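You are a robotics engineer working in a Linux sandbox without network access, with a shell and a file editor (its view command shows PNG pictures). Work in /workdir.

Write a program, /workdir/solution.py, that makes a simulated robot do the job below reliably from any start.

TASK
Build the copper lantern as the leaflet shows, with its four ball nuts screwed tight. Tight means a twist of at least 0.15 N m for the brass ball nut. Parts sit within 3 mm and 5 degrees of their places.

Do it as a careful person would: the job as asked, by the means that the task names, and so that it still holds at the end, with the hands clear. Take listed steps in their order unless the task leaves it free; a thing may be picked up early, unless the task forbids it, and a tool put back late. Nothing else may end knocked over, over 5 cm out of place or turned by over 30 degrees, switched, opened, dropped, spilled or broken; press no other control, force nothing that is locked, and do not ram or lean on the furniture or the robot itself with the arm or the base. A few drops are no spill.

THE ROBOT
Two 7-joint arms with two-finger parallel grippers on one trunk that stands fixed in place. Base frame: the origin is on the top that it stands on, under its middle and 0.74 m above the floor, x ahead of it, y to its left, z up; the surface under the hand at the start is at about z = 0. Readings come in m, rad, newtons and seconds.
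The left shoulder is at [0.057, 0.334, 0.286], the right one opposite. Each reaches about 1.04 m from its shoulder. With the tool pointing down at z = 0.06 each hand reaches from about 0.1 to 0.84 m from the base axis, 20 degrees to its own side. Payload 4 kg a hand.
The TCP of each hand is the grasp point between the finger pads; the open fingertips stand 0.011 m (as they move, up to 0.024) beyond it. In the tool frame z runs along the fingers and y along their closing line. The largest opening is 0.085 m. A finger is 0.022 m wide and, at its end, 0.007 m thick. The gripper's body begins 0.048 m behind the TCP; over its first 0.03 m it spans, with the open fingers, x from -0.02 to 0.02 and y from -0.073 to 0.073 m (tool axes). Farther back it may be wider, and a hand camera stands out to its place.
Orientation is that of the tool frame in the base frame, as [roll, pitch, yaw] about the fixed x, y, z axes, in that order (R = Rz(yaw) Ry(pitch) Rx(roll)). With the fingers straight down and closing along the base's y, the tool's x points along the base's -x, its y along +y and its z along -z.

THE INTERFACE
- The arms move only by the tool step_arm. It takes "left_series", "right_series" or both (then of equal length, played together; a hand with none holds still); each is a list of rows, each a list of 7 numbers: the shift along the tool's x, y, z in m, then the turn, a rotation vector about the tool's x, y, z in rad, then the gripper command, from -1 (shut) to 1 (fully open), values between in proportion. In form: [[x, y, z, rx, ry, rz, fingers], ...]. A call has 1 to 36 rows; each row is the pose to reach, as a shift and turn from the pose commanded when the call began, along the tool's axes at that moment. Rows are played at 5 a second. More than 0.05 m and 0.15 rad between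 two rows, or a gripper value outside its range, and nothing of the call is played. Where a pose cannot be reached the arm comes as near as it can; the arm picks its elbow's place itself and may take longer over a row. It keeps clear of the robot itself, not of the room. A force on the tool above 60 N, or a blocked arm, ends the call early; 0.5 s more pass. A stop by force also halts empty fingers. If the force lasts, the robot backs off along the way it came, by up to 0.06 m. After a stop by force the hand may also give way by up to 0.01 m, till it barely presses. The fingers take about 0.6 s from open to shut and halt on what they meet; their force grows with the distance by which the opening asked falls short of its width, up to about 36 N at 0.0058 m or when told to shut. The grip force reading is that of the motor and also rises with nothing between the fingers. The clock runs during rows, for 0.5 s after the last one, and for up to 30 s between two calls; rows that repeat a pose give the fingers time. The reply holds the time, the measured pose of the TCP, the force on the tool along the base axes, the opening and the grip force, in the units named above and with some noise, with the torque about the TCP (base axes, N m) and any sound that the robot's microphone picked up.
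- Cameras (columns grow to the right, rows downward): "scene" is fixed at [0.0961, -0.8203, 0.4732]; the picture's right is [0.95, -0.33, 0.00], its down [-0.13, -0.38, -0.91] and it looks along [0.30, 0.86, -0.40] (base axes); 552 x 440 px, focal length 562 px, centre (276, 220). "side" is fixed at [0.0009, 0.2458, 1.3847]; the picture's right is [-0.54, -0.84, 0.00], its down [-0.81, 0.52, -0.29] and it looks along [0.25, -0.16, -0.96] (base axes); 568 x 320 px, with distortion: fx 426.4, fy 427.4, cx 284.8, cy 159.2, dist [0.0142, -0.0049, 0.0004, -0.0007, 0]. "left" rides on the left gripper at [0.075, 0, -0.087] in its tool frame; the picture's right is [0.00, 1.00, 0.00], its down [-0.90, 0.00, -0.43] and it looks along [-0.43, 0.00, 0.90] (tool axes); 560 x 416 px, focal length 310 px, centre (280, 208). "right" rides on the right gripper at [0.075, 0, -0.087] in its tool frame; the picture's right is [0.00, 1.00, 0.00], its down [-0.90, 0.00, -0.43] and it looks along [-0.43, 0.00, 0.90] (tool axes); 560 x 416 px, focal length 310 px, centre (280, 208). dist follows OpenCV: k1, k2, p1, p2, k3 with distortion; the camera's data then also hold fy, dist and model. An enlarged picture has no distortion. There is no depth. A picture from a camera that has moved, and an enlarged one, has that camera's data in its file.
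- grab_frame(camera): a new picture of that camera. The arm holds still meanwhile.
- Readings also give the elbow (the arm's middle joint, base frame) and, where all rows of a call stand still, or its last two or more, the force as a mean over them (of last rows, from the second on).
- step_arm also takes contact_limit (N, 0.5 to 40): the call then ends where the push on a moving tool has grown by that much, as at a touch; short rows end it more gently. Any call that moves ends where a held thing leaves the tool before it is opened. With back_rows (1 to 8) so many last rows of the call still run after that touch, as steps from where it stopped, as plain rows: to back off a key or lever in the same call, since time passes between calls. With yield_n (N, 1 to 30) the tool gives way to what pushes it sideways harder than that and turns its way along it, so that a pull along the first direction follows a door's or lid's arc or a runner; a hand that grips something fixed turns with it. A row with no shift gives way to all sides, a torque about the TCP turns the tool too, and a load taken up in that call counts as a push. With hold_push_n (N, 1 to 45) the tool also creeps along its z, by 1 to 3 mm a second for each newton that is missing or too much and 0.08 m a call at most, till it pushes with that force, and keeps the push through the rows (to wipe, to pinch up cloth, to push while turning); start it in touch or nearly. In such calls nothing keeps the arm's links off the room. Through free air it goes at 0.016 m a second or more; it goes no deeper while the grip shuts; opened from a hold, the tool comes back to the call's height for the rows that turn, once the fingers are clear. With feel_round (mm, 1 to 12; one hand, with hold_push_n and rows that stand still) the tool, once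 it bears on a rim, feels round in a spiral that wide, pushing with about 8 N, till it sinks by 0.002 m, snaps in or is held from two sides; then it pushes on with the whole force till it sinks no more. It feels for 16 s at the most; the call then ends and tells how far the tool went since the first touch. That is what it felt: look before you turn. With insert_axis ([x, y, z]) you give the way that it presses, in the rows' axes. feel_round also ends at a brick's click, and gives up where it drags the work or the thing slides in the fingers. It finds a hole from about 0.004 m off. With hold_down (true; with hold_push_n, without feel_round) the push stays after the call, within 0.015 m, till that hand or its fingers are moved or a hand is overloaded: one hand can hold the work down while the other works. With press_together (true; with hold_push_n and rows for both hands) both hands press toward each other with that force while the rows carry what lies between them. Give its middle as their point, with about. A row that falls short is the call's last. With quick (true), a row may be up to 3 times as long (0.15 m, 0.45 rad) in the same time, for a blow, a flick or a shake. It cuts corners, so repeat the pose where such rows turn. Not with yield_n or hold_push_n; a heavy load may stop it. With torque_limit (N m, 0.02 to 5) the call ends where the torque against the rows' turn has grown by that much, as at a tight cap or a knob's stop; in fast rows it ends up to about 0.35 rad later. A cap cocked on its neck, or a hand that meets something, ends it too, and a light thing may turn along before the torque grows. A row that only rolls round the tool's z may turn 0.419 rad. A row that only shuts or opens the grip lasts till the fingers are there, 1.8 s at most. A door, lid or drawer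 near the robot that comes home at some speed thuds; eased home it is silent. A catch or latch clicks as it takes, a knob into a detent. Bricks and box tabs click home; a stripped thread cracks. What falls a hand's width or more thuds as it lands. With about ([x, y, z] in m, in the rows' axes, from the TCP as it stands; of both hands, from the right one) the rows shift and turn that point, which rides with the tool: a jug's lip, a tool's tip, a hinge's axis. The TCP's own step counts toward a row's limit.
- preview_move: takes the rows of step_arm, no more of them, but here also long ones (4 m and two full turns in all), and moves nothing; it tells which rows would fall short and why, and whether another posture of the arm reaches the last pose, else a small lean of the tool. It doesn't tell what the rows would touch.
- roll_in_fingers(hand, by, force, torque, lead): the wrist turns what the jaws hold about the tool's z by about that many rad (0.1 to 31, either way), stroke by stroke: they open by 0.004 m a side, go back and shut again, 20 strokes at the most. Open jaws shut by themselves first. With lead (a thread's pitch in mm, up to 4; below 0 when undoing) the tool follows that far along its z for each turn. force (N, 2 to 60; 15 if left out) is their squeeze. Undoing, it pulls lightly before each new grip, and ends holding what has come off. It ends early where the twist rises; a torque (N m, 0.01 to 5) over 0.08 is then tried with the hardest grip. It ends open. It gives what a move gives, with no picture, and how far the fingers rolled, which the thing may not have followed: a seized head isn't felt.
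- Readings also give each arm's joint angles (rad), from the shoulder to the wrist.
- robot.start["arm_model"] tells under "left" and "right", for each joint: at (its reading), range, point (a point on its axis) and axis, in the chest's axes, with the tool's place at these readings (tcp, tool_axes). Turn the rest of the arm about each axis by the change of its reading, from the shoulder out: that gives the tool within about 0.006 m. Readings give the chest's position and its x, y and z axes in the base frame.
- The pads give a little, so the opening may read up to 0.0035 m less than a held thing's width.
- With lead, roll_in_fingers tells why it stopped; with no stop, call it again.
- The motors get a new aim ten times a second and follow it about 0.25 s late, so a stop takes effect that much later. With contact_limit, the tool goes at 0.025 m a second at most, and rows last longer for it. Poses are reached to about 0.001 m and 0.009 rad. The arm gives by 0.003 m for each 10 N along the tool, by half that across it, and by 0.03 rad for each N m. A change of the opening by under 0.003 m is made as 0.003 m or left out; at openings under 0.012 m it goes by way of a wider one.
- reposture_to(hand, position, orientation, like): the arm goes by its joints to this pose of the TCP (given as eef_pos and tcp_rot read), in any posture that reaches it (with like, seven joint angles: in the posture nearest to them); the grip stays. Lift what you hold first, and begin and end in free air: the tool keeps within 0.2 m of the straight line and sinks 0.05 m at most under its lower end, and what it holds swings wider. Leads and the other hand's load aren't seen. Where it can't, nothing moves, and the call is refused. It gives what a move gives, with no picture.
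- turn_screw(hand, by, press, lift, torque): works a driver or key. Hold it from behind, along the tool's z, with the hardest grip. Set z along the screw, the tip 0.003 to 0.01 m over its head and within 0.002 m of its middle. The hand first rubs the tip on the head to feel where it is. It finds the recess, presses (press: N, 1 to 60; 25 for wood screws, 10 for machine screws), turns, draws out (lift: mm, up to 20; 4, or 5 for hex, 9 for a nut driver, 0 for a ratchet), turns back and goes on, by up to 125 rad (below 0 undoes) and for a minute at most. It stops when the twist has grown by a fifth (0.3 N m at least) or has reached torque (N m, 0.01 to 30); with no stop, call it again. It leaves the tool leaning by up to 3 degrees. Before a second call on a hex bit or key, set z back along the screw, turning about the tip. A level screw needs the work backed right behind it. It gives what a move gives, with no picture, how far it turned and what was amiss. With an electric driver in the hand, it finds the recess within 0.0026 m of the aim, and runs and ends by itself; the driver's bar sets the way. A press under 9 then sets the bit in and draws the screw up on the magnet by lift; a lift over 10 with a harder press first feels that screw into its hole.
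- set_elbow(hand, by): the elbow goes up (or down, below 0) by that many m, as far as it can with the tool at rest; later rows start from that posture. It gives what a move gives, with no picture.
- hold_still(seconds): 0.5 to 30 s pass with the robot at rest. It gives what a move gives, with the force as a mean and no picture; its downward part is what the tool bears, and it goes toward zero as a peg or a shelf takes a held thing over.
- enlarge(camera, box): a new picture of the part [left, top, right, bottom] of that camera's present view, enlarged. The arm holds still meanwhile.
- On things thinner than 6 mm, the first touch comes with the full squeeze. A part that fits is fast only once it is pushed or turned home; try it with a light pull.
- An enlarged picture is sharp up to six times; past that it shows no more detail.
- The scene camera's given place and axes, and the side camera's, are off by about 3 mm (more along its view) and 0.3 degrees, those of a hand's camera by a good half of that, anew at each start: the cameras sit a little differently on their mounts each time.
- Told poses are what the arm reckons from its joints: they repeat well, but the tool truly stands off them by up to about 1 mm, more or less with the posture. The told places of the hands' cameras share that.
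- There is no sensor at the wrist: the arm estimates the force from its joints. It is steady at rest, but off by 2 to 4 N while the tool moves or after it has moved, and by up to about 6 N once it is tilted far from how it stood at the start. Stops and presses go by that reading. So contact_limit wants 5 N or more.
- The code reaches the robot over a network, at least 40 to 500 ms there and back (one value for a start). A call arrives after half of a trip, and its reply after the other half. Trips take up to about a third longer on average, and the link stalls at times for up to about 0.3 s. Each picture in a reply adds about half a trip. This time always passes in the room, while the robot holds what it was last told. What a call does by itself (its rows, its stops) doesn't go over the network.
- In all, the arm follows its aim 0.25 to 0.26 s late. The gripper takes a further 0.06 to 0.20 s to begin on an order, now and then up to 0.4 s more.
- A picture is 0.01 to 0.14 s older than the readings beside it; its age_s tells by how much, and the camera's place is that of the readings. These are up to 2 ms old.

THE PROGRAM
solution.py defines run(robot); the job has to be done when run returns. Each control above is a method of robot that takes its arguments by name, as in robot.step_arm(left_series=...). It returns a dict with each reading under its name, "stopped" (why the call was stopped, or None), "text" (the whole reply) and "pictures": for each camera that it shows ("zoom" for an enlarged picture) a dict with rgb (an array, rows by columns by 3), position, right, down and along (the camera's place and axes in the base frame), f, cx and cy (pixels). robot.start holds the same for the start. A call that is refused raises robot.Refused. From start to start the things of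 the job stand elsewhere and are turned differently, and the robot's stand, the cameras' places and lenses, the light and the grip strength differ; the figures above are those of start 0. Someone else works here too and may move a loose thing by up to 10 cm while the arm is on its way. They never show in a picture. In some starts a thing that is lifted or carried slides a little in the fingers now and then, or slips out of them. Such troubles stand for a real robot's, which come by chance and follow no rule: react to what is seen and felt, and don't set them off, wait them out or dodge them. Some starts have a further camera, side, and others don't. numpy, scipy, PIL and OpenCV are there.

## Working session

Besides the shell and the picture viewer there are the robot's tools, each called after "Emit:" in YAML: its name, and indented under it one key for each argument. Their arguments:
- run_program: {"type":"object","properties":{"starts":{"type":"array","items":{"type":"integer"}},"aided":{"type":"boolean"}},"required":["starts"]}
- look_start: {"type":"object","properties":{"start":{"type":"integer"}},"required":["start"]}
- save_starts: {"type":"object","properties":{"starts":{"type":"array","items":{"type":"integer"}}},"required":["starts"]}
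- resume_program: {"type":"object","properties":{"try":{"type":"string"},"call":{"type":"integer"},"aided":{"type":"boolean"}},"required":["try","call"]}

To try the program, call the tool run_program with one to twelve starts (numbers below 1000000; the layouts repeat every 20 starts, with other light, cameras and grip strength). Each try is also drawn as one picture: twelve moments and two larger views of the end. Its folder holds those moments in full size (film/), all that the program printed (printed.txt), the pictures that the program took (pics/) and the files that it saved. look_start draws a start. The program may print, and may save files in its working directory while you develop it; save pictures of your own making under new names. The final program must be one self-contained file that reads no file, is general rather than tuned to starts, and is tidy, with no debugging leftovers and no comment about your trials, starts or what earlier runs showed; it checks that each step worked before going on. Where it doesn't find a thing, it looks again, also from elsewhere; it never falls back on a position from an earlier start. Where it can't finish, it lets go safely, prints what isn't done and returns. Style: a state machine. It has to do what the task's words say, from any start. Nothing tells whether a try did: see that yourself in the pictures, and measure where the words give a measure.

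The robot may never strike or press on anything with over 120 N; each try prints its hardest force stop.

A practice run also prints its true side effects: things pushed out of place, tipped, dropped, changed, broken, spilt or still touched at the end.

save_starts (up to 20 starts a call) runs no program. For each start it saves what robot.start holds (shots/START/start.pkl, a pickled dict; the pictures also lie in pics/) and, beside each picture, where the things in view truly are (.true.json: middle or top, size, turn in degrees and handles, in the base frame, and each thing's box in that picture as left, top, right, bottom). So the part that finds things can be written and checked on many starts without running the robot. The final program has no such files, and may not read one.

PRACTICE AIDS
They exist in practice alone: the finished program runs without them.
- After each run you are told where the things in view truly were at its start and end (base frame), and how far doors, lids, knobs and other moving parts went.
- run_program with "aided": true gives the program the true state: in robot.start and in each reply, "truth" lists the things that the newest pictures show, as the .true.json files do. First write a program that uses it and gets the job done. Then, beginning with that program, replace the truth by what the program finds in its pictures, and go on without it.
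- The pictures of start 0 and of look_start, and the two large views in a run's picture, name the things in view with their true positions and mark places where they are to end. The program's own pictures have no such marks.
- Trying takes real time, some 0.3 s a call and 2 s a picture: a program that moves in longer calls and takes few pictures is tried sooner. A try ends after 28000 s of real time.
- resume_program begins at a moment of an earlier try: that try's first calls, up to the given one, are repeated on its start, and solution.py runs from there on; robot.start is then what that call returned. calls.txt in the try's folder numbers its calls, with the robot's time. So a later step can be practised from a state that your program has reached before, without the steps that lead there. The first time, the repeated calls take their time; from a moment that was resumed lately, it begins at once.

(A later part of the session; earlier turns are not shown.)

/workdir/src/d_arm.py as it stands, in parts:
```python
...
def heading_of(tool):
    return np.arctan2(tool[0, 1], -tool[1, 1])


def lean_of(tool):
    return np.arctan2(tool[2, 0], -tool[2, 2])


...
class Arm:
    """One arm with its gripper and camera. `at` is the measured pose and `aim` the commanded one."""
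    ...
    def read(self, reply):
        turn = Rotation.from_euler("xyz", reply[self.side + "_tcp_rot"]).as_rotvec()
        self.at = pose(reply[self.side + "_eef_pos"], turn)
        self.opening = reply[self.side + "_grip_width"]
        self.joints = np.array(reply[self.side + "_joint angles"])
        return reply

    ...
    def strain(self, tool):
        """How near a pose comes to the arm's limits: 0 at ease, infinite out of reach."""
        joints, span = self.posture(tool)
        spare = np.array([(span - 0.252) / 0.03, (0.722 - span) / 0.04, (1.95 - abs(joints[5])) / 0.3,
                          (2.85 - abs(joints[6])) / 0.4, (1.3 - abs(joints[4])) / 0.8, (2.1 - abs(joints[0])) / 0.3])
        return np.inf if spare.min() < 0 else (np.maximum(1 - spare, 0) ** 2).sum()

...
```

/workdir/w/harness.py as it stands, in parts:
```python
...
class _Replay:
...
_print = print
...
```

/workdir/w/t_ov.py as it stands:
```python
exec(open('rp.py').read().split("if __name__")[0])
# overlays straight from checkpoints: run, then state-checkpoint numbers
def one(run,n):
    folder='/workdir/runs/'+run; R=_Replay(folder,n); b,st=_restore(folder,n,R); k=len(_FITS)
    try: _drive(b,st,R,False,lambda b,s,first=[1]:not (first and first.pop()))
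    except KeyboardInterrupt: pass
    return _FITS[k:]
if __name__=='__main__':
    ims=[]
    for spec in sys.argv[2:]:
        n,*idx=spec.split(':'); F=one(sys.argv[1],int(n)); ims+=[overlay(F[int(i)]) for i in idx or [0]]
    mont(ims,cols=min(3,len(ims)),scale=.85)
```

Emit:
run_program:
  starts: [84,85,86,87,88,89,90,91,92,93,94,95]
  aided: true

```text
start 84: the program ran to its end; ended at 986 s after 343 calls; force stops 0; side effects: ln nut2 was dropped, not set down; ln nut0 was dropped, not set down; picture: runs/023_start84/film.png
truly, at the start (base frame, m): lantern base middle [0.345, 0.063, 0.073], turned -95.0 degrees; copper candle holder middle [0.142, -0.056, 0.018], turned -83.0 degrees; white tea light middle [0.473, 0.078, 0.01], turned -158.0 degrees; copper post middle [0.312, 0.397, 0.06], turned -100.0 degrees; amber pane middle [0.379, -0.082, 0.061], turned 0.0 degrees; copper post middle [0.303, 0.345, 0.06], turned -100.0 degrees; amber pane middle [0.379, -0.13, 0.061], turned 0.0 degrees; copper post middle [0.294, 0.294, 0.06], turned -100.0 degrees; amber pane middle [0.379, -0.178, 0.061], turned 0.0 degrees; copper post middle [0.285, 0.243, 0.06], turned -100.0 degrees; amber pane middle [0.379, -0.226, 0.061], turned 0.0 degrees; walnut top frame middle [0.459, 0.243, 0.017], turned -104.0 degrees; copper pyramid roof middle [0.437, -0.352, 0.037], turned -4.0 degrees; brass ball nut middle [0.195, 0.085, 0.012], turned -13.0 degrees; brass ball nut middle [0.436, 0.379, 0.012], turned -58.0 degrees; brass ball nut middle [0.248, -0.113, 0.012], turned 167.0 degrees
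truly, at the end (base frame, m): lantern base middle [0.345, 0.063, 0.073], turned -95.0 degrees; copper candle holder middle [0.142, -0.056, 0.018], turned -83.0 degrees; white tea light middle [0.473, 0.078, 0.01], turned -158.0 degrees; copper post middle [0.312, 0.397, 0.06], turned -100.0 degrees; amber pane middle [0.379, -0.082, 0.061], turned 0.0 degrees; copper post middle [0.303, 0.345, 0.06], turned -100.0 degrees; amber pane middle [0.379, -0.13, 0.061], turned 0.0 degrees; copper post middle [0.294, 0.294, 0.06], turned -100.0 degrees; amber pane middle [0.379, -0.178, 0.061], turned 0.0 degrees; copper post middle [0.285, 0.243, 0.06], turned -100.0 degrees; amber pane middle [0.379, -0.226, 0.061], turned 0.0 degrees; walnut top frame middle [0.459, 0.243, 0.017], turned -104.0 degrees; copper pyramid roof middle [0.437, -0.352, 0.037], turned -4.0 degrees; brass ball nut middle [0.069, 0.165, 0.012], turned 110.0 degrees; brass ball nut middle [0.436, 0.379, 0.012], turned -58.0 degrees; brass ball nut middle [0.398, -0.031, 0.012], turned -21.0 degrees
LIFT: right arm: stopped in row 13 (right hand): the held thing left the tool; the commanded pose is now the measured one
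CARRY: FORCED drop
CARRY: FORCED drop
CARRY: FORCED drop
CHOOSE: neither arm can move the ball nut
TAKE_UP: the hand met something on its way down
TAKE_UP: the hand met something on its way down

start 85: the program ran to its end; ended at 505 s after 206 calls; force stops 0; side effects: ln post2 is still touched; picture: runs/023_start85/film.png
truly, at the start (base frame, m): lantern base middle [0.201, -0.075, 0.073], turned -106.0 degrees; copper candle holder middle [0.369, -0.08, 0.018], turned 73.0 degrees; white tea light middle [0.505, -0.457, 0.01], turned -78.0 degrees; copper post middle [0.367, 0.253, 0.06], turned -102.0 degrees; amber pane middle [0.35, -0.22, 0.061], turned -5.0 degrees; copper post middle [0.357, 0.202, 0.06], turned -102.0 degrees; amber pane middle [0.346, -0.268, 0.061], turned -5.0 degrees; copper post middle [0.346, 0.152, 0.06], turned -102.0 degrees; amber pane middle [0.342, -0.315, 0.061], turned -5.0 degrees; copper post middle [0.335, 0.101, 0.06], turned -102.0 degrees; amber pane middle [0.337, -0.363, 0.061], turned -5.0 degrees; walnut top frame middle [0.483, 0.12, 0.017], turned -92.0 degrees; copper pyramid roof middle [0.481, -0.247, 0.037], turned 170.0 degrees; brass ball nut middle [0.126, 0.192, 0.012], turned 50.0 degrees; brass ball nut middle [0.46, -0.069, 0.012], turned -117.0 degrees; brass ball nut middle [0.522, -0.014, 0.012], turned -84.0 degrees
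truly, at the end (base frame, m): lantern base middle [0.201, -0.075, 0.073], turned -106.0 degrees; copper candle holder middle [0.369, -0.08, 0.018], turned 73.0 degrees; white tea light middle [0.505, -0.457, 0.01], turned -78.0 degrees; copper post middle [0.367, 0.253, 0.06], turned -102.0 degrees; amber pane middle [0.35, -0.22, 0.061], turned -5.0 degrees; copper post middle [0.357, 0.202, 0.06], turned -102.0 degrees; amber pane middle [0.346, -0.268, 0.061], turned -5.0 degrees; copper post middle [0.166, -0.011, 0.202], turned -65.0 degrees; amber pane middle [0.342, -0.315, 0.061], turned -5.0 degrees; copper post middle [0.335, 0.101, 0.06], turned -102.0 degrees; amber pane middle [0.337, -0.363, 0.061], turned -5.0 degrees; walnut top frame middle [0.483, 0.12, 0.017], turned -92.0 degrees; copper pyramid roof middle [0.481, -0.247, 0.037], turned 170.0 degrees; brass ball nut middle [0.126, 0.192, 0.012], turned 50.0 degrees; brass ball nut middle [0.46, -0.069, 0.012], turned -117.0 degrees; brass ball nut middle [0.522, -0.014, 0.012], turned -84.0 degrees
CARRY: FORCED drop
CARRY: FORCED drop
CARRY: FORCED drop
APPROACH: the post is not where it was

start 86: the program ran to its end; ended at 1255 s after 405 calls; force stops 0; side effects: none; picture: runs/023_start86/film.png
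truly, at the start (base frame, m): lantern base middle [0.28, -0.084, 0.073], turned -89.0 degrees; copper candle holder middle [0.154, -0.244, 0.018], turned -122.0 degrees; white tea light middle [0.293, -0.529, 0.01], turned -88.0 degrees; copper post middle [0.21, 0.208, 0.06], turned -83.0 degrees; amber pane middle [0.289, -0.208, 0.061], turned 1.0 degrees; copper post middle [0.216, 0.156, 0.06], turned -83.0 degrees; amber pane middle [0.29, -0.256, 0.061], turned 1.0 degrees; copper post middle [0.223, 0.105, 0.06], turned -83.0 degrees; amber pane middle [0.29, -0.304, 0.061], turned 1.0 degrees; copper post middle [0.229, 0.053, 0.06], turned -83.0 degrees; amber pane middle [0.291, -0.351, 0.061], turned 1.0 degrees; walnut top frame middle [0.402, 0.126, 0.017], turned -92.0 degrees; copper pyramid roof middle [0.43, -0.208, 0.037], turned -116.0 degrees; brass ball nut middle [0.422, -0.055, 0.012], turned 145.0 degrees; brass ball nut middle [0.288, 0.276, 0.012], turned -98.0 degrees; brass ball nut middle [0.124, -0.125, 0.012], turned 114.0 degrees
truly, at the end (base frame, m): lantern base middle [0.28, -0.084, 0.073], turned -89.0 degrees; copper candle holder middle [0.154, -0.244, 0.018], turned -122.0 degrees; white tea light middle [0.293, -0.529, 0.01], turned -88.0 degrees; copper post middle [0.21, 0.208, 0.06], turned -83.0 degrees; amber pane middle [0.289, -0.208, 0.061], turned 1.0 degrees; copper post middle [0.216, 0.156, 0.06], turned -83.0 degrees; amber pane middle [0.29, -0.256, 0.061], turned 1.0 degrees; copper post middle [0.223, 0.105, 0.06], turned -83.0 degrees; amber pane middle [0.29, -0.304, 0.061], turned 1.0 degrees; copper post middle [0.229, 0.053, 0.06], turned -83.0 degrees; amber pane middle [0.291, -0.351, 0.061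], turned 1.0 degrees; walnut top frame middle [0.402, 0.126, 0.017], turned -92.0 degrees; copper pyramid roof middle [0.43, -0.208, 0.037], turned -116.0 degrees; brass ball nut middle [0.426, -0.09, 0.012], turned 3.0 degrees; brass ball nut middle [0.288, 0.276, 0.012], turned -98.0 degrees; brass ball nut middle [0.124, -0.125, 0.012], turned 114.0 degrees
CARRY: FORCED drop
CARRY: FORCED drop
CARRY: FORCED drop
SURVEY: it found no way there; nothing moved
SURVEY: it found no way there; nothing moved
SURVEY: it found no way there; nothing moved
CARRY: right arm: stopped in row 5 (right hand): the held thing left the tool; the commanded pose is now the measured one

start 87: the program ran to its end; ended at 533 s after 179 calls; force stops 0; side effects: ln cup is still touched; picture: runs/023_start87/film.png
truly, at the start (base frame, m): lantern base middle [0.234, 0.025, 0.073], turned 153.0 degrees; copper candle holder middle [0.456, -0.021, 0.018], turned -113.0 degrees; white tea light middle [0.218, -0.126, 0.01], turned -138.0 degrees; copper post middle [0.316, 0.316, 0.06], turned -93.0 degrees; amber pane middle [0.351, -0.129, 0.061], turned -11.0 degrees; copper post middle [0.313, 0.264, 0.06], turned -93.0 degrees; amber pane middle [0.342, -0.176, 0.061], turned -11.0 degrees; copper post middle [0.31, 0.212, 0.06], turned -93.0 degrees; amber pane middle [0.333, -0.223, 0.061], turned -11.0 degrees; copper post middle [0.307, 0.16, 0.06], turned -93.0 degrees; amber pane middle [0.324, -0.27, 0.061], turned -11.0 degrees; walnut top frame middle [0.435, 0.178, 0.017], turned -79.0 degrees; copper pyramid roof middle [0.525, -0.342, 0.037], turned 64.0 degrees; brass ball nut middle [0.426, 0.304, 0.012], turned -79.0 degrees; brass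 ball nut middle [0.076, 0.069, 0.012], turned -118.0 degrees; brass ball nut middle [0.241, 0.169, 0.022], turned 63.0 degrees
truly, at the end (base frame, m): lantern base middle [0.234, 0.025, 0.073], turned 153.0 degrees; copper candle holder middle [0.234, 0.025, 0.049], turned 110.0 degrees; white tea light middle [0.218, -0.126, 0.01], turned -138.0 degrees; copper post middle [0.316, 0.316, 0.06], turned -93.0 degrees; amber pane middle [0.351, -0.129, 0.061], turned -11.0 degrees; copper post middle [0.313, 0.264, 0.06], turned -93.0 degrees; amber pane middle [0.342, -0.176, 0.061], turned -11.0 degrees; copper post middle [0.31, 0.212, 0.06], turned -93.0 degrees; amber pane middle [0.333, -0.223, 0.061], turned -11.0 degrees; copper post middle [0.307, 0.16, 0.06], turned -93.0 degrees; amber pane middle [0.324, -0.27, 0.061], turned -11.0 degrees; walnut top frame middle [0.435, 0.178, 0.017], turned -79.0 degrees; copper pyramid roof middle [0.525, -0.342, 0.037], turned 64.0 degrees; brass ball nut middle [0.426, 0.304, 0.012], turned -79.0 degrees; brass ball nut middle [0.076, 0.069, 0.012], turned -118.0 degrees; brass ball nut middle [0.241, 0.169, 0.022], turned 63.0 degrees
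CARRY: FORCED drop

start 88: the program ran to its end; ended at 774 s after 245 calls; force stops 0; side effects: none; picture: runs/023_start88/film.png
truly, at the start (base frame, m): lantern base middle [0.3, -0.071, 0.073], turned -68.0 degrees; copper candle holder middle [0.47, -0.137, 0.018], turned 72.0 degrees; white tea light middle [0.359, -0.462, 0.01], turned 170.0 degrees; copper post middle [0.291, 0.304, 0.06], turned -88.0 degrees; amber pane middle [0.329, -0.222, 0.061], turned 2.0 degrees; copper post middle [0.293, 0.252, 0.06], turned -88.0 degrees; amber pane middle [0.331, -0.269, 0.061], turned 2.0 degrees; copper post middle [0.294, 0.2, 0.06], turned -88.0 degrees; amber pane middle [0.333, -0.317, 0.061], turned 2.0 degrees; copper post middle [0.296, 0.148, 0.06], turned -88.0 degrees; amber pane middle [0.335, -0.365, 0.061], turned 2.0 degrees; walnut top frame middle [0.471, 0.215, 0.017], turned -73.0 degrees; copper pyramid roof middle [0.492, -0.298, 0.037], turned 119.0 degrees; brass ball nut middle [0.257, 0.372, 0.012], turned -160.0 degrees; brass ball nut middle [0.291, 0.076, 0.012], turned 155.0 degrees; brass ball nut middle [0.223, 0.267, 0.022], turned 62.0 degrees
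truly, at the end (base frame, m): lantern base middle [0.3, -0.071, 0.073], turned -68.0 degrees; copper candle holder middle [0.47, -0.137, 0.018], turned 72.0 degrees; white tea light middle [0.359, -0.462, 0.01], turned 170.0 degrees; copper post middle [0.291, 0.304, 0.06], turned -88.0 degrees; amber pane middle [0.329, -0.222, 0.061], turned 2.0 degrees; copper post middle [0.293, 0.252, 0.06], turned -88.0 degrees; amber pane middle [0.331, -0.269, 0.061], turned 2.0 degrees; copper post middle [0.294, 0.2, 0.06], turned -88.0 degrees; amber pane middle [0.333, -0.317, 0.061], turned 2.0 degrees; copper post middle [0.296, 0.148, 0.06], turned -88.0 degrees; amber pane middle [0.335, -0.365, 0.061], turned 2.0 degrees; walnut top frame middle [0.471, 0.215, 0.017], turned -73.0 degrees; copper pyramid roof middle [0.492, -0.298, 0.037], turned 119.0 degrees; brass ball nut middle [0.257, 0.372, 0.012], turned -160.0 degrees; brass ball nut middle [0.112, -0.301, 0.011], turned 83.0 degrees; brass ball nut middle [0.223, 0.267, 0.022], turned 62.0 degrees
CARRY: FORCED drop
CARRY: FORCED drop
CHOOSE: neither arm can move the ball nut
CHOOSE: neither arm can move the ball nut
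CHOOSE: neither arm can move the ball nut
CHOOSE: neither arm can move the ball nut

start 89: the program ran to its end; ended at 838 s after 291 calls; force stops 0; side effects: ln post2 is still touched; picture: runs/023_start89/film.png
truly, at the start (base frame, m): lantern base middle [0.354, -0.042, 0.073], turned -89.0 degrees; copper candle holder middle [0.497, 0.015, 0.018], turned 28.0 degrees; white tea light middle [0.473, -0.329, 0.01], turned -145.0 degrees; copper post middle [0.352, 0.273, 0.06], turned -90.0 degrees; amber pane middle [0.339, -0.173, 0.061], turned 9.0 degrees; copper post middle [0.352, 0.221, 0.06], turned -90.0 degrees; amber pane middle [0.347, -0.22, 0.061], turned 9.0 degrees; copper post middle [0.352, 0.169, 0.06], turned -90.0 degrees; amber pane middle [0.354, -0.267, 0.061], turned 9.0 degrees; copper post middle [0.352, 0.117, 0.06], turned -90.0 degrees; amber pane middle [0.362, -0.314, 0.061], turned 9.0 degrees; walnut top frame middle [0.468, 0.193, 0.017], turned -84.0 degrees; copper pyramid roof middle [0.567, -0.344, 0.037], turned -111.0 degrees; brass ball nut middle [0.21, 0.079, 0.012], turned 65.0 degrees; brass ball nut middle [0.106, 0.172, 0.012], turned 20.0 degrees; brass ball nut middle [0.211, -0.026, 0.012], turned 30.0 degrees
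truly, at the end (base frame, m): lantern base middle [0.354, -0.042, 0.073], turned -89.0 degrees; copper candle holder middle [0.497, 0.015, 0.018], turned 28.0 degrees; white tea light middle [0.473, -0.329, 0.01], turned -145.0 degrees; copper post middle [0.352, 0.273, 0.06], turned -90.0 degrees; amber pane middle [0.339, -0.173, 0.061], turned 9.0 degrees; copper post middle [0.352, 0.221, 0.06], turned -90.0 degrees; amber pane middle [0.347, -0.22, 0.061], turned 9.0 degrees; copper post middle [0.407, -0.092, 0.201], turned -58.0 degrees; amber pane middle [0.354, -0.267, 0.061], turned 9.0 degrees; copper post middle [0.352, 0.117, 0.06], turned -90.0 degrees; amber pane middle [0.362, -0.314, 0.061], turned 9.0 degrees; walnut top frame middle [0.468, 0.193, 0.017], turned -84.0 degrees; copper pyramid roof middle [0.567, -0.344, 0.037], turned -111.0 degrees; brass ball nut middle [0.21, 0.079, 0.012], turned 65.0 degrees; brass ball nut middle [0.106, 0.172, 0.012], turned 20.0 degrees; brass ball nut middle [0.211, -0.026, 0.012], turned 30.0 degrees
CARRY: FORCED drop
CHOOSE: neither arm can move the post

start 90: the program ran to its end; ended at 1112 s after 382 calls; force stops 0; side effects: none; picture: runs/023_start90/film.png
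truly, at the start (base frame, m): lantern base middle [0.275, -0.012, 0.073], turned 167.0 degrees; copper candle holder middle [0.511, -0.265, 0.018], turned 1.0 degrees; white tea light middle [0.405, -0.107, 0.01], turned -109.0 degrees; copper post middle [0.307, 0.27, 0.06], turned -91.0 degrees; amber pane middle [0.194, -0.179, 0.061], turned 29.0 degrees; copper post middle [0.306, 0.218, 0.06], turned -91.0 degrees; amber pane middle [0.218, -0.22, 0.061], turned 29.0 degrees; copper post middle [0.306, 0.166, 0.06], turned -91.0 degrees; amber pane middle [0.241, -0.262, 0.061], turned 29.0 degrees; copper post middle [0.305, 0.114, 0.06], turned -91.0 degrees; amber pane middle [0.265, -0.304, 0.061], turned 29.0 degrees; walnut top frame middle [0.421, 0.225, 0.017], turned -87.0 degrees; copper pyramid roof middle [0.43, 0.009, 0.037], turned -150.0 degrees; brass ball nut middle [0.397, 0.347, 0.012], turned -91.0 degrees; brass ball nut middle [0.087, 0.227, 0.012], turned 56.0 degrees; brass ball nut middle [0.116, 0.146, 0.012], turned -62.0 degrees
truly, at the end (base frame, m): lantern base middle [0.275, -0.012, 0.073], turned 167.0 degrees; copper candle holder middle [0.511, -0.265, 0.018], turned 1.0 degrees; white tea light middle [0.405, -0.107, 0.01], turned -109.0 degrees; copper post middle [0.307, 0.27, 0.06], turned -91.0 degrees; amber pane middle [0.194, -0.179, 0.061], turned 29.0 degrees; copper post middle [0.306, 0.218, 0.06], turned -91.0 degrees; amber pane middle [0.218, -0.22, 0.061], turned 29.0 degrees; copper post middle [0.306, 0.166, 0.06], turned -91.0 degrees; amber pane middle [0.241, -0.262, 0.061], turned 29.0 degrees; copper post middle [0.56, 0.3, 0.05], turned -9.0 degrees; amber pane middle [0.265, -0.304, 0.061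], turned 29.0 degrees; walnut top frame middle [0.421, 0.225, 0.017], turned -87.0 degrees; copper pyramid roof middle [0.43, 0.009, 0.037], turned -150.0 degrees; brass ball nut middle [0.397, 0.347, 0.012], turned -91.0 degrees; brass ball nut middle [0.087, 0.227, 0.012], turned 56.0 degrees; brass ball nut middle [0.116, 0.146, 0.012], turned -62.0 degrees
CARRY: FORCED drop
CARRY: FORCED drop
CHOOSE: no post was found
CHOOSE: no post was found

start 91: the program ran to its end; ended at 1123 s after 394 calls; force stops 0; side effects: none; picture: runs/023_start91/film.png
truly, at the start (base frame, m): lantern base middle [0.197, 0.046, 0.073], turned 128.0 degrees; copper candle holder middle [0.274, -0.139, 0.018], turned -112.0 degrees; white tea light middle [0.318, -0.247, 0.01], turned 103.0 degrees; copper post middle [0.351, 0.398, 0.06], turned -94.0 degrees; amber pane middle [0.469, -0.01, 0.061], turned -3.0 degrees; copper post middle [0.347, 0.346, 0.06], turned -94.0 degrees; amber pane middle [0.467, -0.058, 0.061], turned -3.0 degrees; copper post middle [0.343, 0.294, 0.06], turned -94.0 degrees; amber pane middle [0.464, -0.106, 0.061], turned -3.0 degrees; copper post middle [0.339, 0.242, 0.06], turned -94.0 degrees; amber pane middle [0.462, -0.153, 0.061], turned -3.0 degrees; walnut top frame middle [0.471, 0.267, 0.017], turned -93.0 degrees; copper pyramid roof middle [0.448, -0.347, 0.037], turned -102.0 degrees; brass ball nut middle [0.589, 0.338, 0.012], turned 17.0 degrees; brass ball nut middle [0.19, 0.461, 0.012], turned -153.0 degrees; brass ball nut middle [0.38, 0.125, 0.012], turned -5.0 degrees
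truly, at the end (base frame, m): lantern base middle [0.197, 0.046, 0.073], turned 128.0 degrees; copper candle holder middle [0.274, -0.139, 0.018], turned -113.0 degrees; white tea light middle [0.311, -0.263, 0.01], turned 109.0 degrees; copper post middle [0.351, 0.398, 0.06], turned -94.0 degrees; amber pane middle [0.469, -0.01, 0.061], turned -3.0 degrees; copper post middle [0.347, 0.346, 0.06], turned -94.0 degrees; amber pane middle [0.467, -0.058, 0.061], turned -3.0 degrees; copper post middle [0.343, 0.294, 0.06], turned -94.0 degrees; amber pane middle [0.464, -0.106, 0.061], turned -3.0 degrees; copper post middle [0.339, 0.242, 0.06], turned -94.0 degrees; amber pane middle [0.462, -0.153, 0.061], turned -3.0 degrees; walnut top frame middle [0.471, 0.267, 0.017], turned -93.0 degrees; copper pyramid roof middle [0.097, -0.149, 0.024], turned 155.0 degrees; brass ball nut middle [0.589, 0.338, 0.012], turned 17.0 degrees; brass ball nut middle [0.19, 0.461, 0.012], turned -153.0 degrees; brass ball nut middle [0.38, 0.125, 0.012], turned -5.0 degrees
CARRY: FORCED drop
CARRY: FORCED drop
CARRY: FORCED drop

start 92: the program ran to its end; ended at 918 s after 395 calls; force stops 0; side effects: none; picture: runs/023_start92/film.png
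truly, at the start (base frame, m): lantern base middle [0.382, -0.125, 0.073], turned -39.0 degrees; copper candle holder middle [0.277, -0.534, 0.018], turned -95.0 degrees; white tea light middle [0.154, -0.225, 0.01], turned 69.0 degrees; copper post middle [0.352, 0.173, 0.06], turned -90.0 degrees; amber pane middle [0.333, -0.272, 0.061], turned 4.0 degrees; copper post middle [0.352, 0.121, 0.06], turned -90.0 degrees; amber pane middle [0.336, -0.319, 0.061], turned 4.0 degrees; copper post middle [0.352, 0.069, 0.06], turned -90.0 degrees; amber pane middle [0.339, -0.367, 0.061], turned 4.0 degrees; copper post middle [0.352, 0.017, 0.06], turned -90.0 degrees; amber pane middle [0.342, -0.415, 0.061], turned 4.0 degrees; walnut top frame middle [0.469, 0.062, 0.017], turned -82.0 degrees; copper pyramid roof middle [0.482, -0.336, 0.037], turned -82.0 degrees; brass ball nut middle [0.19, 0.066, 0.012], turned -121.0 degrees; brass ball nut middle [0.232, -0.227, 0.012], turned 158.0 degrees; brass ball nut middle [0.172, -0.125, 0.012], turned 150.0 degrees
truly, at the end (base frame, m): lantern base middle [0.382, -0.125, 0.073], turned -39.0 degrees; copper candle holder middle [0.277, -0.534, 0.018], turned -95.0 degrees; white tea light middle [0.154, -0.225, 0.01], turned 69.0 degrees; copper post middle [0.352, 0.173, 0.06], turned -90.0 degrees; amber pane middle [0.333, -0.272, 0.061], turned 4.0 degrees; copper post middle [0.352, 0.121, 0.06], turned -86.0 degrees; amber pane middle [0.336, -0.319, 0.061], turned 4.0 degrees; copper post middle [0.352, 0.069, 0.06], turned -90.0 degrees; amber pane middle [0.339, -0.367, 0.061], turned 4.0 degrees; copper post middle [0.352, 0.017, 0.06], turned -90.0 degrees; amber pane middle [0.342, -0.415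, 0.061], turned 4.0 degrees; walnut top frame middle [0.469, 0.062, 0.017], turned -82.0 degrees; copper pyramid roof middle [0.482, -0.336, 0.037], turned -82.0 degrees; brass ball nut middle [0.19, 0.066, 0.012], turned -121.0 degrees; brass ball nut middle [0.232, -0.227, 0.012], turned 158.0 degrees; brass ball nut middle [0.172, -0.125, 0.012], turned 150.0 degrees
CARRY: FORCED drop
CHOOSE: neither arm can move the ball nut
CHOOSE: neither arm can move the ball nut
CHOOSE: neither arm can move the ball nut
CHOOSE: neither arm can move the ball nut

start 93: the program ran to its end; ended at 1241 s after 389 calls; force stops 0; side effects: none; picture: runs/023_start93/film.png
truly, at the start (base frame, m): lantern base middle [0.354, 0.053, 0.073], turned -178.0 degrees; copper candle holder middle [0.124, -0.182, 0.018], turned 101.0 degrees; white tea light middle [0.294, -0.391, 0.01], turned 128.0 degrees; copper post middle [0.305, 0.326, 0.06], turned -93.0 degrees; amber pane middle [0.383, -0.09, 0.061], turned -21.0 degrees; copper post middle [0.302, 0.274, 0.06], turned -93.0 degrees; amber pane middle [0.366, -0.135, 0.061], turned -21.0 degrees; copper post middle [0.299, 0.222, 0.06], turned -93.0 degrees; amber pane middle [0.349, -0.18, 0.061], turned -21.0 degrees; copper post middle [0.296, 0.17, 0.06], turned -93.0 degrees; amber pane middle [0.332, -0.225, 0.061], turned -21.0 degrees; walnut top frame middle [0.447, 0.214, 0.017], turned -88.0 degrees; copper pyramid roof middle [0.559, -0.322, 0.037], turned 29.0 degrees; brass ball nut middle [0.426, 0.42, 0.012], turned -138.0 degrees; brass ball nut middle [0.122, 0.266, 0.012], turned 129.0 degrees; brass ball nut middle [0.089, -0.043, 0.012], turned -70.0 degrees
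truly, at the end (base frame, m): lantern base middle [0.354, 0.053, 0.073], turned -178.0 degrees; copper candle holder middle [0.124, -0.182, 0.018], turned 101.0 degrees; white tea light middle [0.121, 0.16, 0.019], turned -163.0 degrees; copper post middle [0.305, 0.326, 0.06], turned -93.0 degrees; amber pane middle [0.383, -0.09, 0.061], turned -21.0 degrees; copper post middle [0.302, 0.274, 0.06], turned -93.0 degrees; amber pane middle [0.366, -0.135, 0.061], turned -21.0 degrees; copper post middle [0.299, 0.222, 0.06], turned -93.0 degrees; amber pane middle [0.349, -0.18, 0.061], turned -21.0 degrees; copper post middle [0.296, 0.17, 0.06], turned -93.0 degrees; amber pane middle [0.332, -0.225, 0.061], turned -21.0 degrees; walnut top frame middle [0.447, 0.214, 0.017], turned -88.0 degrees; copper pyramid roof middle [0.559, -0.322, 0.037], turned 29.0 degrees; brass ball nut middle [0.426, 0.42, 0.012], turned -138.0 degrees; brass ball nut middle [0.122, 0.266, 0.012], turned 129.0 degrees; brass ball nut middle [0.089, -0.044, 0.012], turned -69.0 degrees
GRASP: the tea light is not where it was
CARRY: FORCED drop
CARRY: FORCED drop

start 94: the program ran to its end; ended at 879 s after 304 calls; force stops 0; side effects: ln post3 is still touched; picture: runs/023_start94/film.png
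truly, at the start (base frame, m): lantern base middle [0.195, -0.168, 0.073], turned -78.0 degrees; copper candle holder middle [0.014, -0.209, 0.018], turned -90.0 degrees; copper post middle [0.256, 0.167, 0.06], turned -93.0 degrees; amber pane middle [0.232, -0.296, 0.061], turned 2.0 degrees; copper post middle [0.253, 0.115, 0.06], turned -93.0 degrees; amber pane middle [0.233, -0.344, 0.061], turned 2.0 degrees; copper post middle [0.251, 0.064, 0.06], turned -93.0 degrees; amber pane middle [0.235, -0.392, 0.061], turned 2.0 degrees; copper post middle [0.248, 0.012, 0.06], turned -93.0 degrees; amber pane middle [0.237, -0.44, 0.061], turned 2.0 degrees; walnut top frame middle [0.363, 0.055, 0.017], turned -91.0 degrees; copper pyramid roof middle [0.351, -0.252, 0.037], turned 176.0 degrees; brass ball nut middle [0.123, 0.16, 0.012], turned 22.0 degrees; brass ball nut middle [0.353, -0.103, 0.012], turned -168.0 degrees; brass ball nut middle [0.203, 0.019, 0.022], turned 35.0 degrees; brass ball nut middle [0.049, -0.108, 0.012], turned -7.0 degrees
truly, at the end (base frame, m): lantern base middle [0.195, -0.168, 0.073], turned -78.0 degrees; copper candle holder middle [0.014, -0.209, 0.018], turned -90.0 degrees; white tea light middle [0.099, -0.456, 0.01], turned 131.0 degrees; copper post middle [0.256, 0.167, 0.06], turned -93.0 degrees; amber pane middle [0.232, -0.296, 0.061], turned 3.0 degrees; copper post middle [0.253, 0.115, 0.06], turned -93.0 degrees; amber pane middle [0.233, -0.344, 0.061], turned 2.0 degrees; copper post middle [0.251, 0.064, 0.06], turned -93.0 degrees; amber pane middle [0.235, -0.392, 0.061], turned 2.0 degrees; copper post middle [0.235, -0.107, 0.201], turned -48.0 degrees; amber pane middle [0.237, -0.44, 0.061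], turned 2.0 degrees; walnut top frame middle [0.363, 0.055, 0.017], turned -91.0 degrees; copper pyramid roof middle [0.351, -0.252, 0.037], turned 176.0 degrees; brass ball nut middle [0.123, 0.16, 0.012], turned 22.0 degrees; brass ball nut middle [0.353, -0.103, 0.012], turned -168.0 degrees; brass ball nut middle [0.203, 0.019, 0.022], turned 35.0 degrees
CARRY: FORCED drop
CARRY: FORCED drop
TAKE_UP: the fingers did not take the post
SURVEY: it found no way there; nothing moved
SURVEY: it found no way there; nothing moved

start 95: the program ran to its end; ended at 938 s after 318 calls; force stops 0; side effects: ln post0 is still touched; picture: runs/023_start95/film.png
truly, at the start (base frame, m): lantern base middle [0.244, -0.079, 0.073], turned -87.0 degrees; copper candle holder middle [0.504, -0.256, 0.018], turned 54.0 degrees; white tea light middle [0.593, -0.331, 0.01], turned 161.0 degrees; copper post middle [0.352, 0.273, 0.06], turned -90.0 degrees; amber pane middle [0.296, -0.242, 0.061], turned 11.0 degrees; copper post middle [0.352, 0.221, 0.06], turned -90.0 degrees; amber pane middle [0.305, -0.289, 0.061], turned 11.0 degrees; copper post middle [0.352, 0.169, 0.06], turned -90.0 degrees; amber pane middle [0.314, -0.336, 0.061], turned 11.0 degrees; copper post middle [0.352, 0.117, 0.06], turned -90.0 degrees; amber pane middle [0.323, -0.383, 0.061], turned 11.0 degrees; walnut top frame middle [0.494, 0.138, 0.017], turned -96.0 degrees; copper pyramid roof middle [0.492, -0.14, 0.037], turned 171.0 degrees; brass ball nut middle [0.13, 0.105, 0.012], turned -70.0 degrees; brass ball nut middle [0.186, 0.26, 0.012], turned -40.0 degrees; brass ball nut middle [0.417, 0.299, 0.012], turned 45.0 degrees
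truly, at the end (base frame, m): lantern base middle [0.243, -0.079, 0.073], turned -89.0 degrees; copper candle holder middle [0.504, -0.256, 0.018], turned 54.0 degrees; white tea light middle [0.593, -0.331, 0.01], turned 161.0 degrees; copper post middle [0.19, -0.028, 0.201], turned -142.0 degrees; amber pane middle [0.296, -0.243, 0.061], turned 11.0 degrees; copper post middle [0.352, 0.221, 0.06], turned -92.0 degrees; amber pane middle [0.305, -0.289, 0.061], turned 11.0 degrees; copper post middle [0.352, 0.169, 0.06], turned -90.0 degrees; amber pane middle [0.314, -0.336, 0.061], turned 11.0 degrees; copper post middle [0.352, 0.117, 0.06], turned -90.0 degrees; amber pane middle [0.323, -0.382, 0.061], turned 11.0 degrees; walnut top frame middle [0.494, 0.138, 0.017], turned -96.0 degrees; copper pyramid roof middle [0.492, -0.14, 0.037], turned 171.0 degrees; brass ball nut middle [0.13, 0.105, 0.012], turned -70.0 degrees; brass ball nut middle [0.186, 0.26, 0.012], turned -40.0 degrees; brass ball nut middle [0.417, 0.299, 0.012], turned 45.0 degrees
CARRY: FORCED drop
TAKE_UP: the fingers did not take the post
SET_UP: right arm: the arm fell short
SET_UP: right arm: the arm fell short
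```

```bash
cd /workdir/w; sed -i 's/\[:70\]/[:75]/; s/\[:900\]/[:1300]/' ex.py; python3 ex.py 023; grep -h PEAK ../runs/023*/log.txt | tr '\n' ' '; grep -h -A0 set_elbow ../runs/023*/log.txt | cut -c1-160 | sed 's/#[0-9]* //' | sort | uniq -c | sort -rn | head -5
```

```text
023_start84 <LIFT: right arm: stopped in row 13 (right hand): the held> <D> #125 0.93/608 t0(true 0) e[ 0 -1  1] <D> #189 0.90/611 t0(true 0) e[ 1 -1  0] <D> #235 0.89/557 t135(true 135) e[0 0 1] <CHOOSE: neither arm can move the ball nut> #266 0.90/554 t135(true 135) e[0 0 2] take left cost 13.7 w 25 leans -8 -37 tilts 135 105 [ 127 -215 16] <TAKE_UP: the hand met something on its way down> #307 0.82/558 t135(true 135) e[0 0 1] take left cost 20.5 w 27 leans -0 -0 tilts 135 135 [ 174 -153 19] <TAKE_UP: the hand met something on its way down> #343 0.81/557 t136(true 135) e[0 0 1] TOO LONG
023_start85 <D> <D> <D> <APPROACH: the post is not where it was> #190 0.86/703 t0(true 0) e[0 0 0] END fell False held tilt 0.2
023_start86 <D> #89 0.90/600 t0(true 0) e[0 0 0] <D> #139 0.90/608 t0(true 0) e[-1  0  0] <D> #183 0.82/531 t135(true 135) e[1 1 1] take left cost 14.5 w 25 leans -0 -0 tilts 135 135 [416 -72.5 19] #234 0.86/552 t134(true 134) e[-1  0  0] take left cost 5.9 w 25 leans -7 21 tilts 134 105 [491 281.1 16] #280 0.78/575 t90(true 90) e[-1  0  0] take left cost 2.3 w 25 leans -15 60 tilts 90 15 [458.8 -97.8 1] <SURVEY: it found no way there; nothing moved> <SURVEY: it found no way there; nothing moved> <SURVEY: it found no way there; nothing moved> #359 0.89/609 t1(true 0) e[ 0  0 -1] <CARRY: right arm: stopped in row 5 (right hand): the held> #405 0.85/609 t0(true 0) e[-1  0  0] TOO LONG
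023_start87 <D> #91 0.74/761 t78(true 78) e[ 0 -1  0] take left cost 1.2 w 47 leans -15 47 tilts 78 15 [ 158 -211 4] #158 0.92/554 t0(true 0) e[ 0 -1  1] END fell True held tilt 0.4
023_start88 <D> #88 0.88/610 t0(true 0) e[1 0 0] <D> #154 0.89/542 t134(true 134) e[ 1 -1  2] <CHOOSE: neither arm can move the ball nut> #183 0.69/539 t136(true 134) e[ 1 -1  1] <CHOOSE: neither arm can move the ball nut> #214 0.89/543 t134(true 134) e[ 1 -1  1] <CHOOSE: neither arm can move the ball nut> #245 0.81/543 t134(true 134) e[ 1 -1  0] <CHOOSE: neither arm can move the ball nut> TOO LONG
023_start89 <D> #88 0.86/547 t90(true 90) e[0 0 1] take right cost 14.6 w 15 leans 0 0 tilts 90 90 [ 372. -425 7.4 ] #139 0.89/598 t90(true 90) e[0 0 0] <CHOOSE: neither arm can move the post> x.45 #187 0.55/537 t96(true 90) e[0 1 5] take right cost 14.6 w 15 leans -0 -0 tilts 96 96 [219 210.3 18] #234 0.86/530 t90(true 90) e[0 0 1] take left cost 4.1 w 15 leans -30 60 tilts 90 180 [ 200. -280. 100.] END fell True held tilt 0.3
023_start90 <D> <D> x.20 #137 0.21/700 t2(true 90) e[ 13 -35 -14] x.53 x.19 <none> x.25 #196 0.19/652 t11(true 90) e[-18 -36 -15] #205 0.20/491 t10(true 90) e[  8  -1 -15] <none> x.19 #245 0.63/529 t87(true 90) e[-2 -1  1] take left cost 13.4 w 15 leans -0 -0 tilts 87 87 [450 410 7] #296 0.62/598 t90(true 90) e[0 1 1] take left cost 11.7 w 15 leans 0 0 tilts 90 90 [293 422 8] #343 0.87/599 t90(true 90) e[0 0 0] take left cost 4.5 w 15 leans -38 53 tilts 90 0 [560. 300. 0.] TOO LONG
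023_start91 <D> #92 0.92/1012 t0(true 0) e[0 0 0] <D> #135 0.93/1025 t0(true 0) e[-1 -1 -1] <D> #184 0.69/710 t116(true 115) e[0 1 1] take left cost 10.2 w 18 leans 7 -3 tilts 116 105 [507.5 379.6 39] #230 0.70/716 t116(true 115) e[ 1 -1  2] take left cost 7.0 w 18 leans -15 -5 tilts 116 105 [ 64.3 -133 39] #289 0.61/684 t116(true 115) e[-1  0  2] take left cost 6.0 w 18 leans -15 -5 tilts 116 105 [459 426 39] #335 0.69/734 t116(true 115) e[ 0 -1  1] take left cost 7.0 w 18 leans -15 -5 tilts 116 105 [ 64.3 -133 39] #394 0.65/684 t116(true 115) e[-1  0  2] TOO LONG
023_start92 <D> x.86 take right cost 14.8 w 25 leans -20 -20 tilts 135 135 [181 211 19] x.85 take right cost 6.1 w 25 leans 0 28 tilts 134 105 [ 531 -438 16] x.77 <CHOOSE: neither arm can move the ball nut> x.78 <CHOOSE: neither arm can move the ball nut> x.76 <CHOOSE: neither arm can move the ball nut> x.72 <CHOOSE: neither arm can move the ball nut> TOO LONG
023_start93 <GRASP: the tea light is not where it was> <D> #142 0.99/433 t0(true 0) e[0 1 1] <D> #189 0.72/422 t91(true 90) e[0 0 0] take right cost 16.9 w 28 leans -20 -20 tilts 91 91 [137 171 19] #237 0.76/437 t90(true 90) e[1 0 1] take right cost 15.6 w 28 leans -20 -20 tilts 90 90 [117 151 19] #285 0.79/435 t91(true 90) e[1 0 1] take right cost 17.7 w 28 leans -20 -20 tilts 91 91 [117 151 19] #334 0.75/445 t91(true 90) e[0 0 1] take right cost 23.0 w 19 leans 20 20 tilts 91 91 [122 151 19] #389 0.73/445 t90(true 90) e[ 0 -1  2] TOO LONG
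023_start94 <D> <D> #128 0.87/492 t109(true 71) e[0 0 1] take left cost 13.4 w 15 leans -0 -0 tilts 109 109 [369 203 39] #174 0.53/569 t88(true 90) e[-3  3  0] x.57 take right cost 18.8 w 15 leans -20 -20 tilts 95 95 [ 367.5 -391.8 16] <TAKE_UP: the fingers did not take the post> #228 0.85/569 t90(true 90) e[0 1 0] take left cost 3.3 w 15 leans -30 60 tilts 90 0 [560. 140. 0.] <SURVEY: it found no way there; nothing moved> <SURVEY: it found no way there; nothing moved> END fell True held tilt 0.1
023_start95 <D> x.41 #97 0.25/498 t88(true 90) e[-24  12   2] x.32 x.58 take right cost 19.6 w 15 leans -20 -20 tilts 91 91 [ 411 -427 8] <TAKE_UP: the fingers did not take the post> #158 0.79/559 t90(true 90) e[0 0 0] take right cost 13.9 w 15 leans 0 0 tilts 90 90 [ 471 -428 7.4 ] #206 0.90/598 t90(true 90) e[0 1 0] take right cost 6.4 w 15 leans -30 60 tilts 90 180 [500. -20. 100.] <SET_UP: right arm: the arm fell short> <SET_UP: right arm: the arm fell short> #261 0.88/598 t90(true 90) e[1 0 0] take right cost 6.7 w 15 leans -30 60 tilts 90 180 [500. -20. 100.] END fell True held tilt 0.2
PEAK 350 MB PEAK 357 MB PEAK 357 MB PEAK 365 MB PEAK 353 MB PEAK 357 MB PEAK 356 MB PEAK 371 MB PEAK 354 MB PEAK 349 MB PEAK 354 MB PEAK 361 MB      54 --
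     30   set_elbow: left hand out of reach, approached as far as the arm can: row 1
     22   set_elbow: right hand out of reach, approached as far as the arm can: row 1
      3   set_elbow: right hand out of reach, approached as far as the arm can: row 1 | hardest press of base, trunk or arm so far: 47 N
```

```bash
cd /workdir/w; cat > tr.py <<'E'
exec(open('ev.py').read())
R=_Replay('/workdir/runs/'+sys.argv[1],0); side=sys.argv[4]; a=Arm(R,side)
for k in range(int(sys.argv[2]),int(sys.argv[3])+1):
    n,r=R.items[k]
    if side+'_eef_pos' in r:
        a.read(r); T=a.at
        _print(k,n[:6],np.round(T[:3,3]*1e3).astype(int),'h%.0f l%.0f'%tuple(np.degrees([heading_of(T),lean_of(T)])),'e',np.round(np.array(r[side+'_elbow'])*1e3).astype(int),np.round(a.joints,1),'s%.1f'%a.strain(T),'o%.0f'%(a.opening*1e3),(r['stopped'] or '')[:50])
    elif 'refused' in r: _print(k,n,'REFUSED')
E
grep -A22 'take right cost 6.4' ../runs/023_start95/log.txt | cut -c1-200; python3 tr.py 023_start95 207 228 right
```

```text
  take right cost 6.4 w 15 leans -30 60 tilts 90 180 [500. -20. 100.]
  #209 set_elbow: right hand out of reach, approached as far as the arm can: row 1
#213 t=635 SET_UP
  #217 set_elbow: right hand out of reach, approached as far as the arm can: row 1
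>> SET_UP: right arm: the arm fell short
#220 t=658 RECOVER
#220 t=658 SET_UP
>> SET_UP: right arm: the arm fell short
#221 t=662 RECOVER
#221 t=662 SET_UP
  #226 set_elbow: right hand out of reach, approached as far as the arm can: row 1 | hardest press of base, trunk or arm so far: 47 N
#230 t=688 RELEASE
#233 t=696 SURVEY
  #253 fit lantern 0.93/951 d [ 2.25 -3.15 -0.03] [0.46 0.33 5.15]
  #253 fit lantern 0.94/951 d [ 0.06 -0.15  0.01] [ 0.33  0.19 -0.53]
  #253 fit lantern 0.94/951 d [ 0.06 -0.15  0.01] [ 0.33  0.19 -0.53]
  #253 fit lantern 0.94/951 d [ 0.06 -0.15  0.01] [ 0.33  0.19 -0.53]
  #253 fit lantern 0.94/951 d [ 0.06 -0.15  0.01] [ 0.33  0.19 -0.53]
  #253 fit pane 0.71/338 d [-0.58  0.65  0.16] [ -2.15 -11.06  -1.64]
  #253 fit pane 0.81/343 d [1.62 0.04 0.27] [ 2.14 11.29  0.84]
  #253 fit pane 0.78/336 d [-0.49  0.57  1.13] [-2.05 -9.39 -8.76]
  #253 fit pane 0.71/335 d [-1.62  0.64  0.34] [  0.49   4.32 -22.76]
  #253 fit post 0.75/463 d [-0.73 -0.25  0.18] [-0.12  0.13  0.  ]
208 step_a [ 520 -439  237] h-13 l-30 e [ 373 -389  561] [-0.2  0.9  0.2  0.9 -0.1  1.9  0.1] s0.8 o23 
209 set_el [ 520 -439  238] h-13 l-30 e [ 373 -389  561] [-0.2  0.9  0.2  0.9 -0.1  1.9  0.1] s0.8 o23 
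210 step_a [ 519 -439  237] h-13 l-30 e [ 372 -389  562] [-0.2  0.9  0.2  0.9 -0.1  1.9  0.1] s0.8 o23 
211 step_a [ 519 -439   59] h-13 l-30 e [ 419 -391  497] [-0.2  1.   0.2  1.1 -0.1  1.5  0.1] s0.0 o23 
212 step_a [ 519 -440   29] h-13 l-30 e [ 428 -393  481] [-0.2  1.1  0.2  1.1 -0.1  1.5  0.1] s0.0 o23 
213 step_a [ 519 -440   29] h-13 l-30 e [ 428 -393  481] [-0.2  1.1  0.2  1.1 -0.1  1.5  0.1] s0.0 o15 
214 step_a [ 519 -439  237] h-13 l-30 e [ 373 -387  562] [-0.2  0.9  0.2  0.9 -0.1  1.9  0.1] s0.8 o15 
215 step_a [481 -33 163] h35 l-0 e [ 271 -206  628] [ 0.6  0.6 -0.1  1.5  0.1  1.1 -0. ] s0.0 o15 
216 step_a [482 -33 163] h36 l61 e [ 252 -181  629] [ 0.7  0.6  0.1  2.5  0.1 -1.  -0.1] s0.9 o15 
217 set_el [482 -33 163] h36 l61 e [ 252 -181  629] [ 0.7  0.6  0.1  2.5  0.1 -1.  -0.1] s0.9 o15 
218 step_a [482 -32 163] h35 l61 e [ 251 -179  629] [ 0.7  0.6  0.1  2.5  0.  -1.  -0.1] s0.9 o15 
219 step_a [485 -34  58] h35 l61 e [ 346 -109  501] [ 0.7  1.   0.1  2.5  0.  -1.4 -0.1] s0.4 o15 
220 step_a [489 -37  56] h34 l62 e [ 350 -108  495] [ 0.7  1.1  0.1  2.5  0.  -1.5 -0.1] s0.3 o15 
221 step_a [485 -32 227] h35 l61 e [ 182 -240  678] [ 0.7  0.4  0.1  2.5  0.  -0.7 -0. ] s0.1 o15 
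222 step_a [486 -32 237] h35 l60 e [ 172 -249  683] [ 0.7  0.3  0.1  2.4  0.  -0.7 -0. ] s0.0 o15 
223 step_a [ 521 -439  238] h-12 l0 e [ 235 -376  666] [-0.2  0.4  0.   1.5 -0.   1.2  0. ] s0.0 o15 
224 step_a [ 519 -440  237] h-13 l-0 e [ 237 -377  665] [-0.2  0.4  0.   1.5 -0.   1.2  0. ] s0.0 o15 
225 step_a [ 519 -439  237] h-13 l-30 e [ 369 -405  561] [-0.2  0.9  0.   0.9 -0.   1.9  0. ] s0.8 o15 
226 set_el [ 519 -439  238] h-13 l-30 e [ 369 -405  561] [-0.2  0.9  0.   0.9 -0.   1.9  0. ] s0.8 o15 
227 step_a [ 520 -440  238] h-13 l-30 e [ 370 -405  560] [-0.2  0.9  0.   0.9 -0.   1.9  0. ] s0.9 o15 
228 step_a [ 519 -440   59] h-13 l-30 e [ 414 -415  498] [-0.2  1.   0.   1.1 -0.   1.5  0. ] s0.0 o15 
```

```bash
cd /workdir/w; grep -A12 'take left cost 2.3' ../runs/023_start86/log.txt | cut -c1-150; python3 tr.py 023_start86 283 312 left | cut -c1-120
```

```text
  take left cost 2.3 w 25 leans -15 60 tilts 90 15 [458.8  -97.8    1.87]
  #283 set_elbow: left hand out of reach, approached as far as the arm can: row 1
#287 t=906 SET_UP
  #291 set_elbow: left hand out of reach, approached as far as the arm can: row 1
#295 t=934 RELEASE
#298 t=942 SURVEY
  #308 REFUSED reposture_to it found no way there; nothing moved
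>> SURVEY: it found no way there; nothing moved
#308 t=966 RECOVER
#308 t=966 SURVEY
  #318 REFUSED reposture_to it found no way there; nothing moved
>> SURVEY: it found no way there; nothing moved
#318 t=984 RECOVER
283 set_el [506 280 238] h-7 l-15 e [287 269 635] [ 0.3  0.6  0.3  1.3 -0.1  1.5  0.1] s0.0 o34 
284 step_a [506 280 238] h-7 l-15 e [287 269 635] [ 0.3  0.6  0.3  1.3 -0.1  1.5  0.1] s0.0 o34 
285 step_a [507 280  62] h-7 l-15 e [356 256 575] [ 0.3  0.8  0.3  1.5 -0.2  1.1  0.2] s0.0 o34 
286 step_a [506 280  29] h-7 l-15 e [372 254 558] [ 0.3  0.9  0.2  1.6 -0.2  1.   0.2] s0.0 o34 
287 step_a [506 279  29] h-7 l-15 e [372 254 558] [ 0.3  0.9  0.2  1.6 -0.2  1.   0.2] s0.0 o25 
288 step_a [506 280 238] h-7 l-15 e [287 271 635] [ 0.3  0.6  0.3  1.3 -0.1  1.5  0.1] s0.0 o25 
289 step_a [454 -89 216] h-61 l0 e [250 137 608] [ 0.8  0.7  0.   1.1 -0.   1.3  0.3] s0.0 o25 
290 step_a [454 -89 216] h-61 l60 e [335 360 603] [-0.1  0.7 -1.   2.2 -0.1 -0.5  0.8] s0.0 o25 
291 set_el [454 -89 217] h-61 l60 e [239 247 658] [ 0.5  0.5 -0.2  2.2  0.6 -0.6 -0.2] s0.0 o25 
292 step_a [454 -89 216] h-61 l60 e [239 247 657] [ 0.5  0.5 -0.2  2.2  0.6 -0.6 -0.2] s0.0 o25 
293 step_a [454 -89  40] h-61 l60 e [364 143 509] [ 0.6  1.  -0.   2.2  0.4 -1.1  0.1] s0.0 o25 
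294 step_a [455 -89  30] h-61 l60 e [369 140 499] [ 0.6  1.  -0.   2.2  0.4 -1.1  0.1] s0.0 o25 
295 step_a [455 -89  25] h-61 l60 e [373 138 491] [ 0.6  1.1 -0.   2.2  0.4 -1.2  0.1] s0.0 o25 
296 step_a [455 -89  25] h-61 l60 e [373 138 491] [ 0.6  1.1 -0.   2.2  0.4 -1.2  0.1] s0.0 o29 
297 step_a [455 -89  25] h-61 l60 e [373 138 491] [ 0.6  1.1 -0.   2.2  0.4 -1.2  0.1] s0.0 o33 
298 step_a [454 -89 213] h-61 l60 e [240 242 656] [ 0.5  0.5 -0.2  2.2  0.6 -0.7 -0.2] s0.0 o33 
299 step_a [250 465 380] h-90 l0 e [ 20 251 697] [-1.2 -0.2 -0.4  1.8  3.1 -1.5 -0.8] s0.0 o85 
301 step_a [420 295 380] h-90 l-0 e [127 181 674] [-2.1 -0.4 -1.7  1.5  2.8 -1.6 -1.2] s0.0 o85 
303 step_a [250 125 380] h-90 l-0 e [-60 131 637] [-1.1 -0.6 -1.1  1.7  2.6 -1.8 -1.6] s0.0 o85 
305 step_a [420 -45 380] h-90 l-0 e [138  34 575] [-1.9 -0.8 -1.7  0.9  2.3 -2.  -1.8] s0.0 o85 
307 step_a [331 550 380] h-79 l-0 e [206 261 675] [-2.8 -0.4 -1.6  1.5  2.8 -1.6 -0.6] s0.0 o85 
308 reposture_to REFUSED
309 step_a [251 465 380] h-90 l-0 e [140 171 667] [-2.1 -0.4 -0.9  1.8  2.8 -1.6 -0.3] s0.0 o85 
311 step_a [420 295 380] h-90 l-0 e [196  90 604] [-2.1 -0.7 -1.2  1.5  2.5 -1.9 -0.8] s0.0 o85 
```

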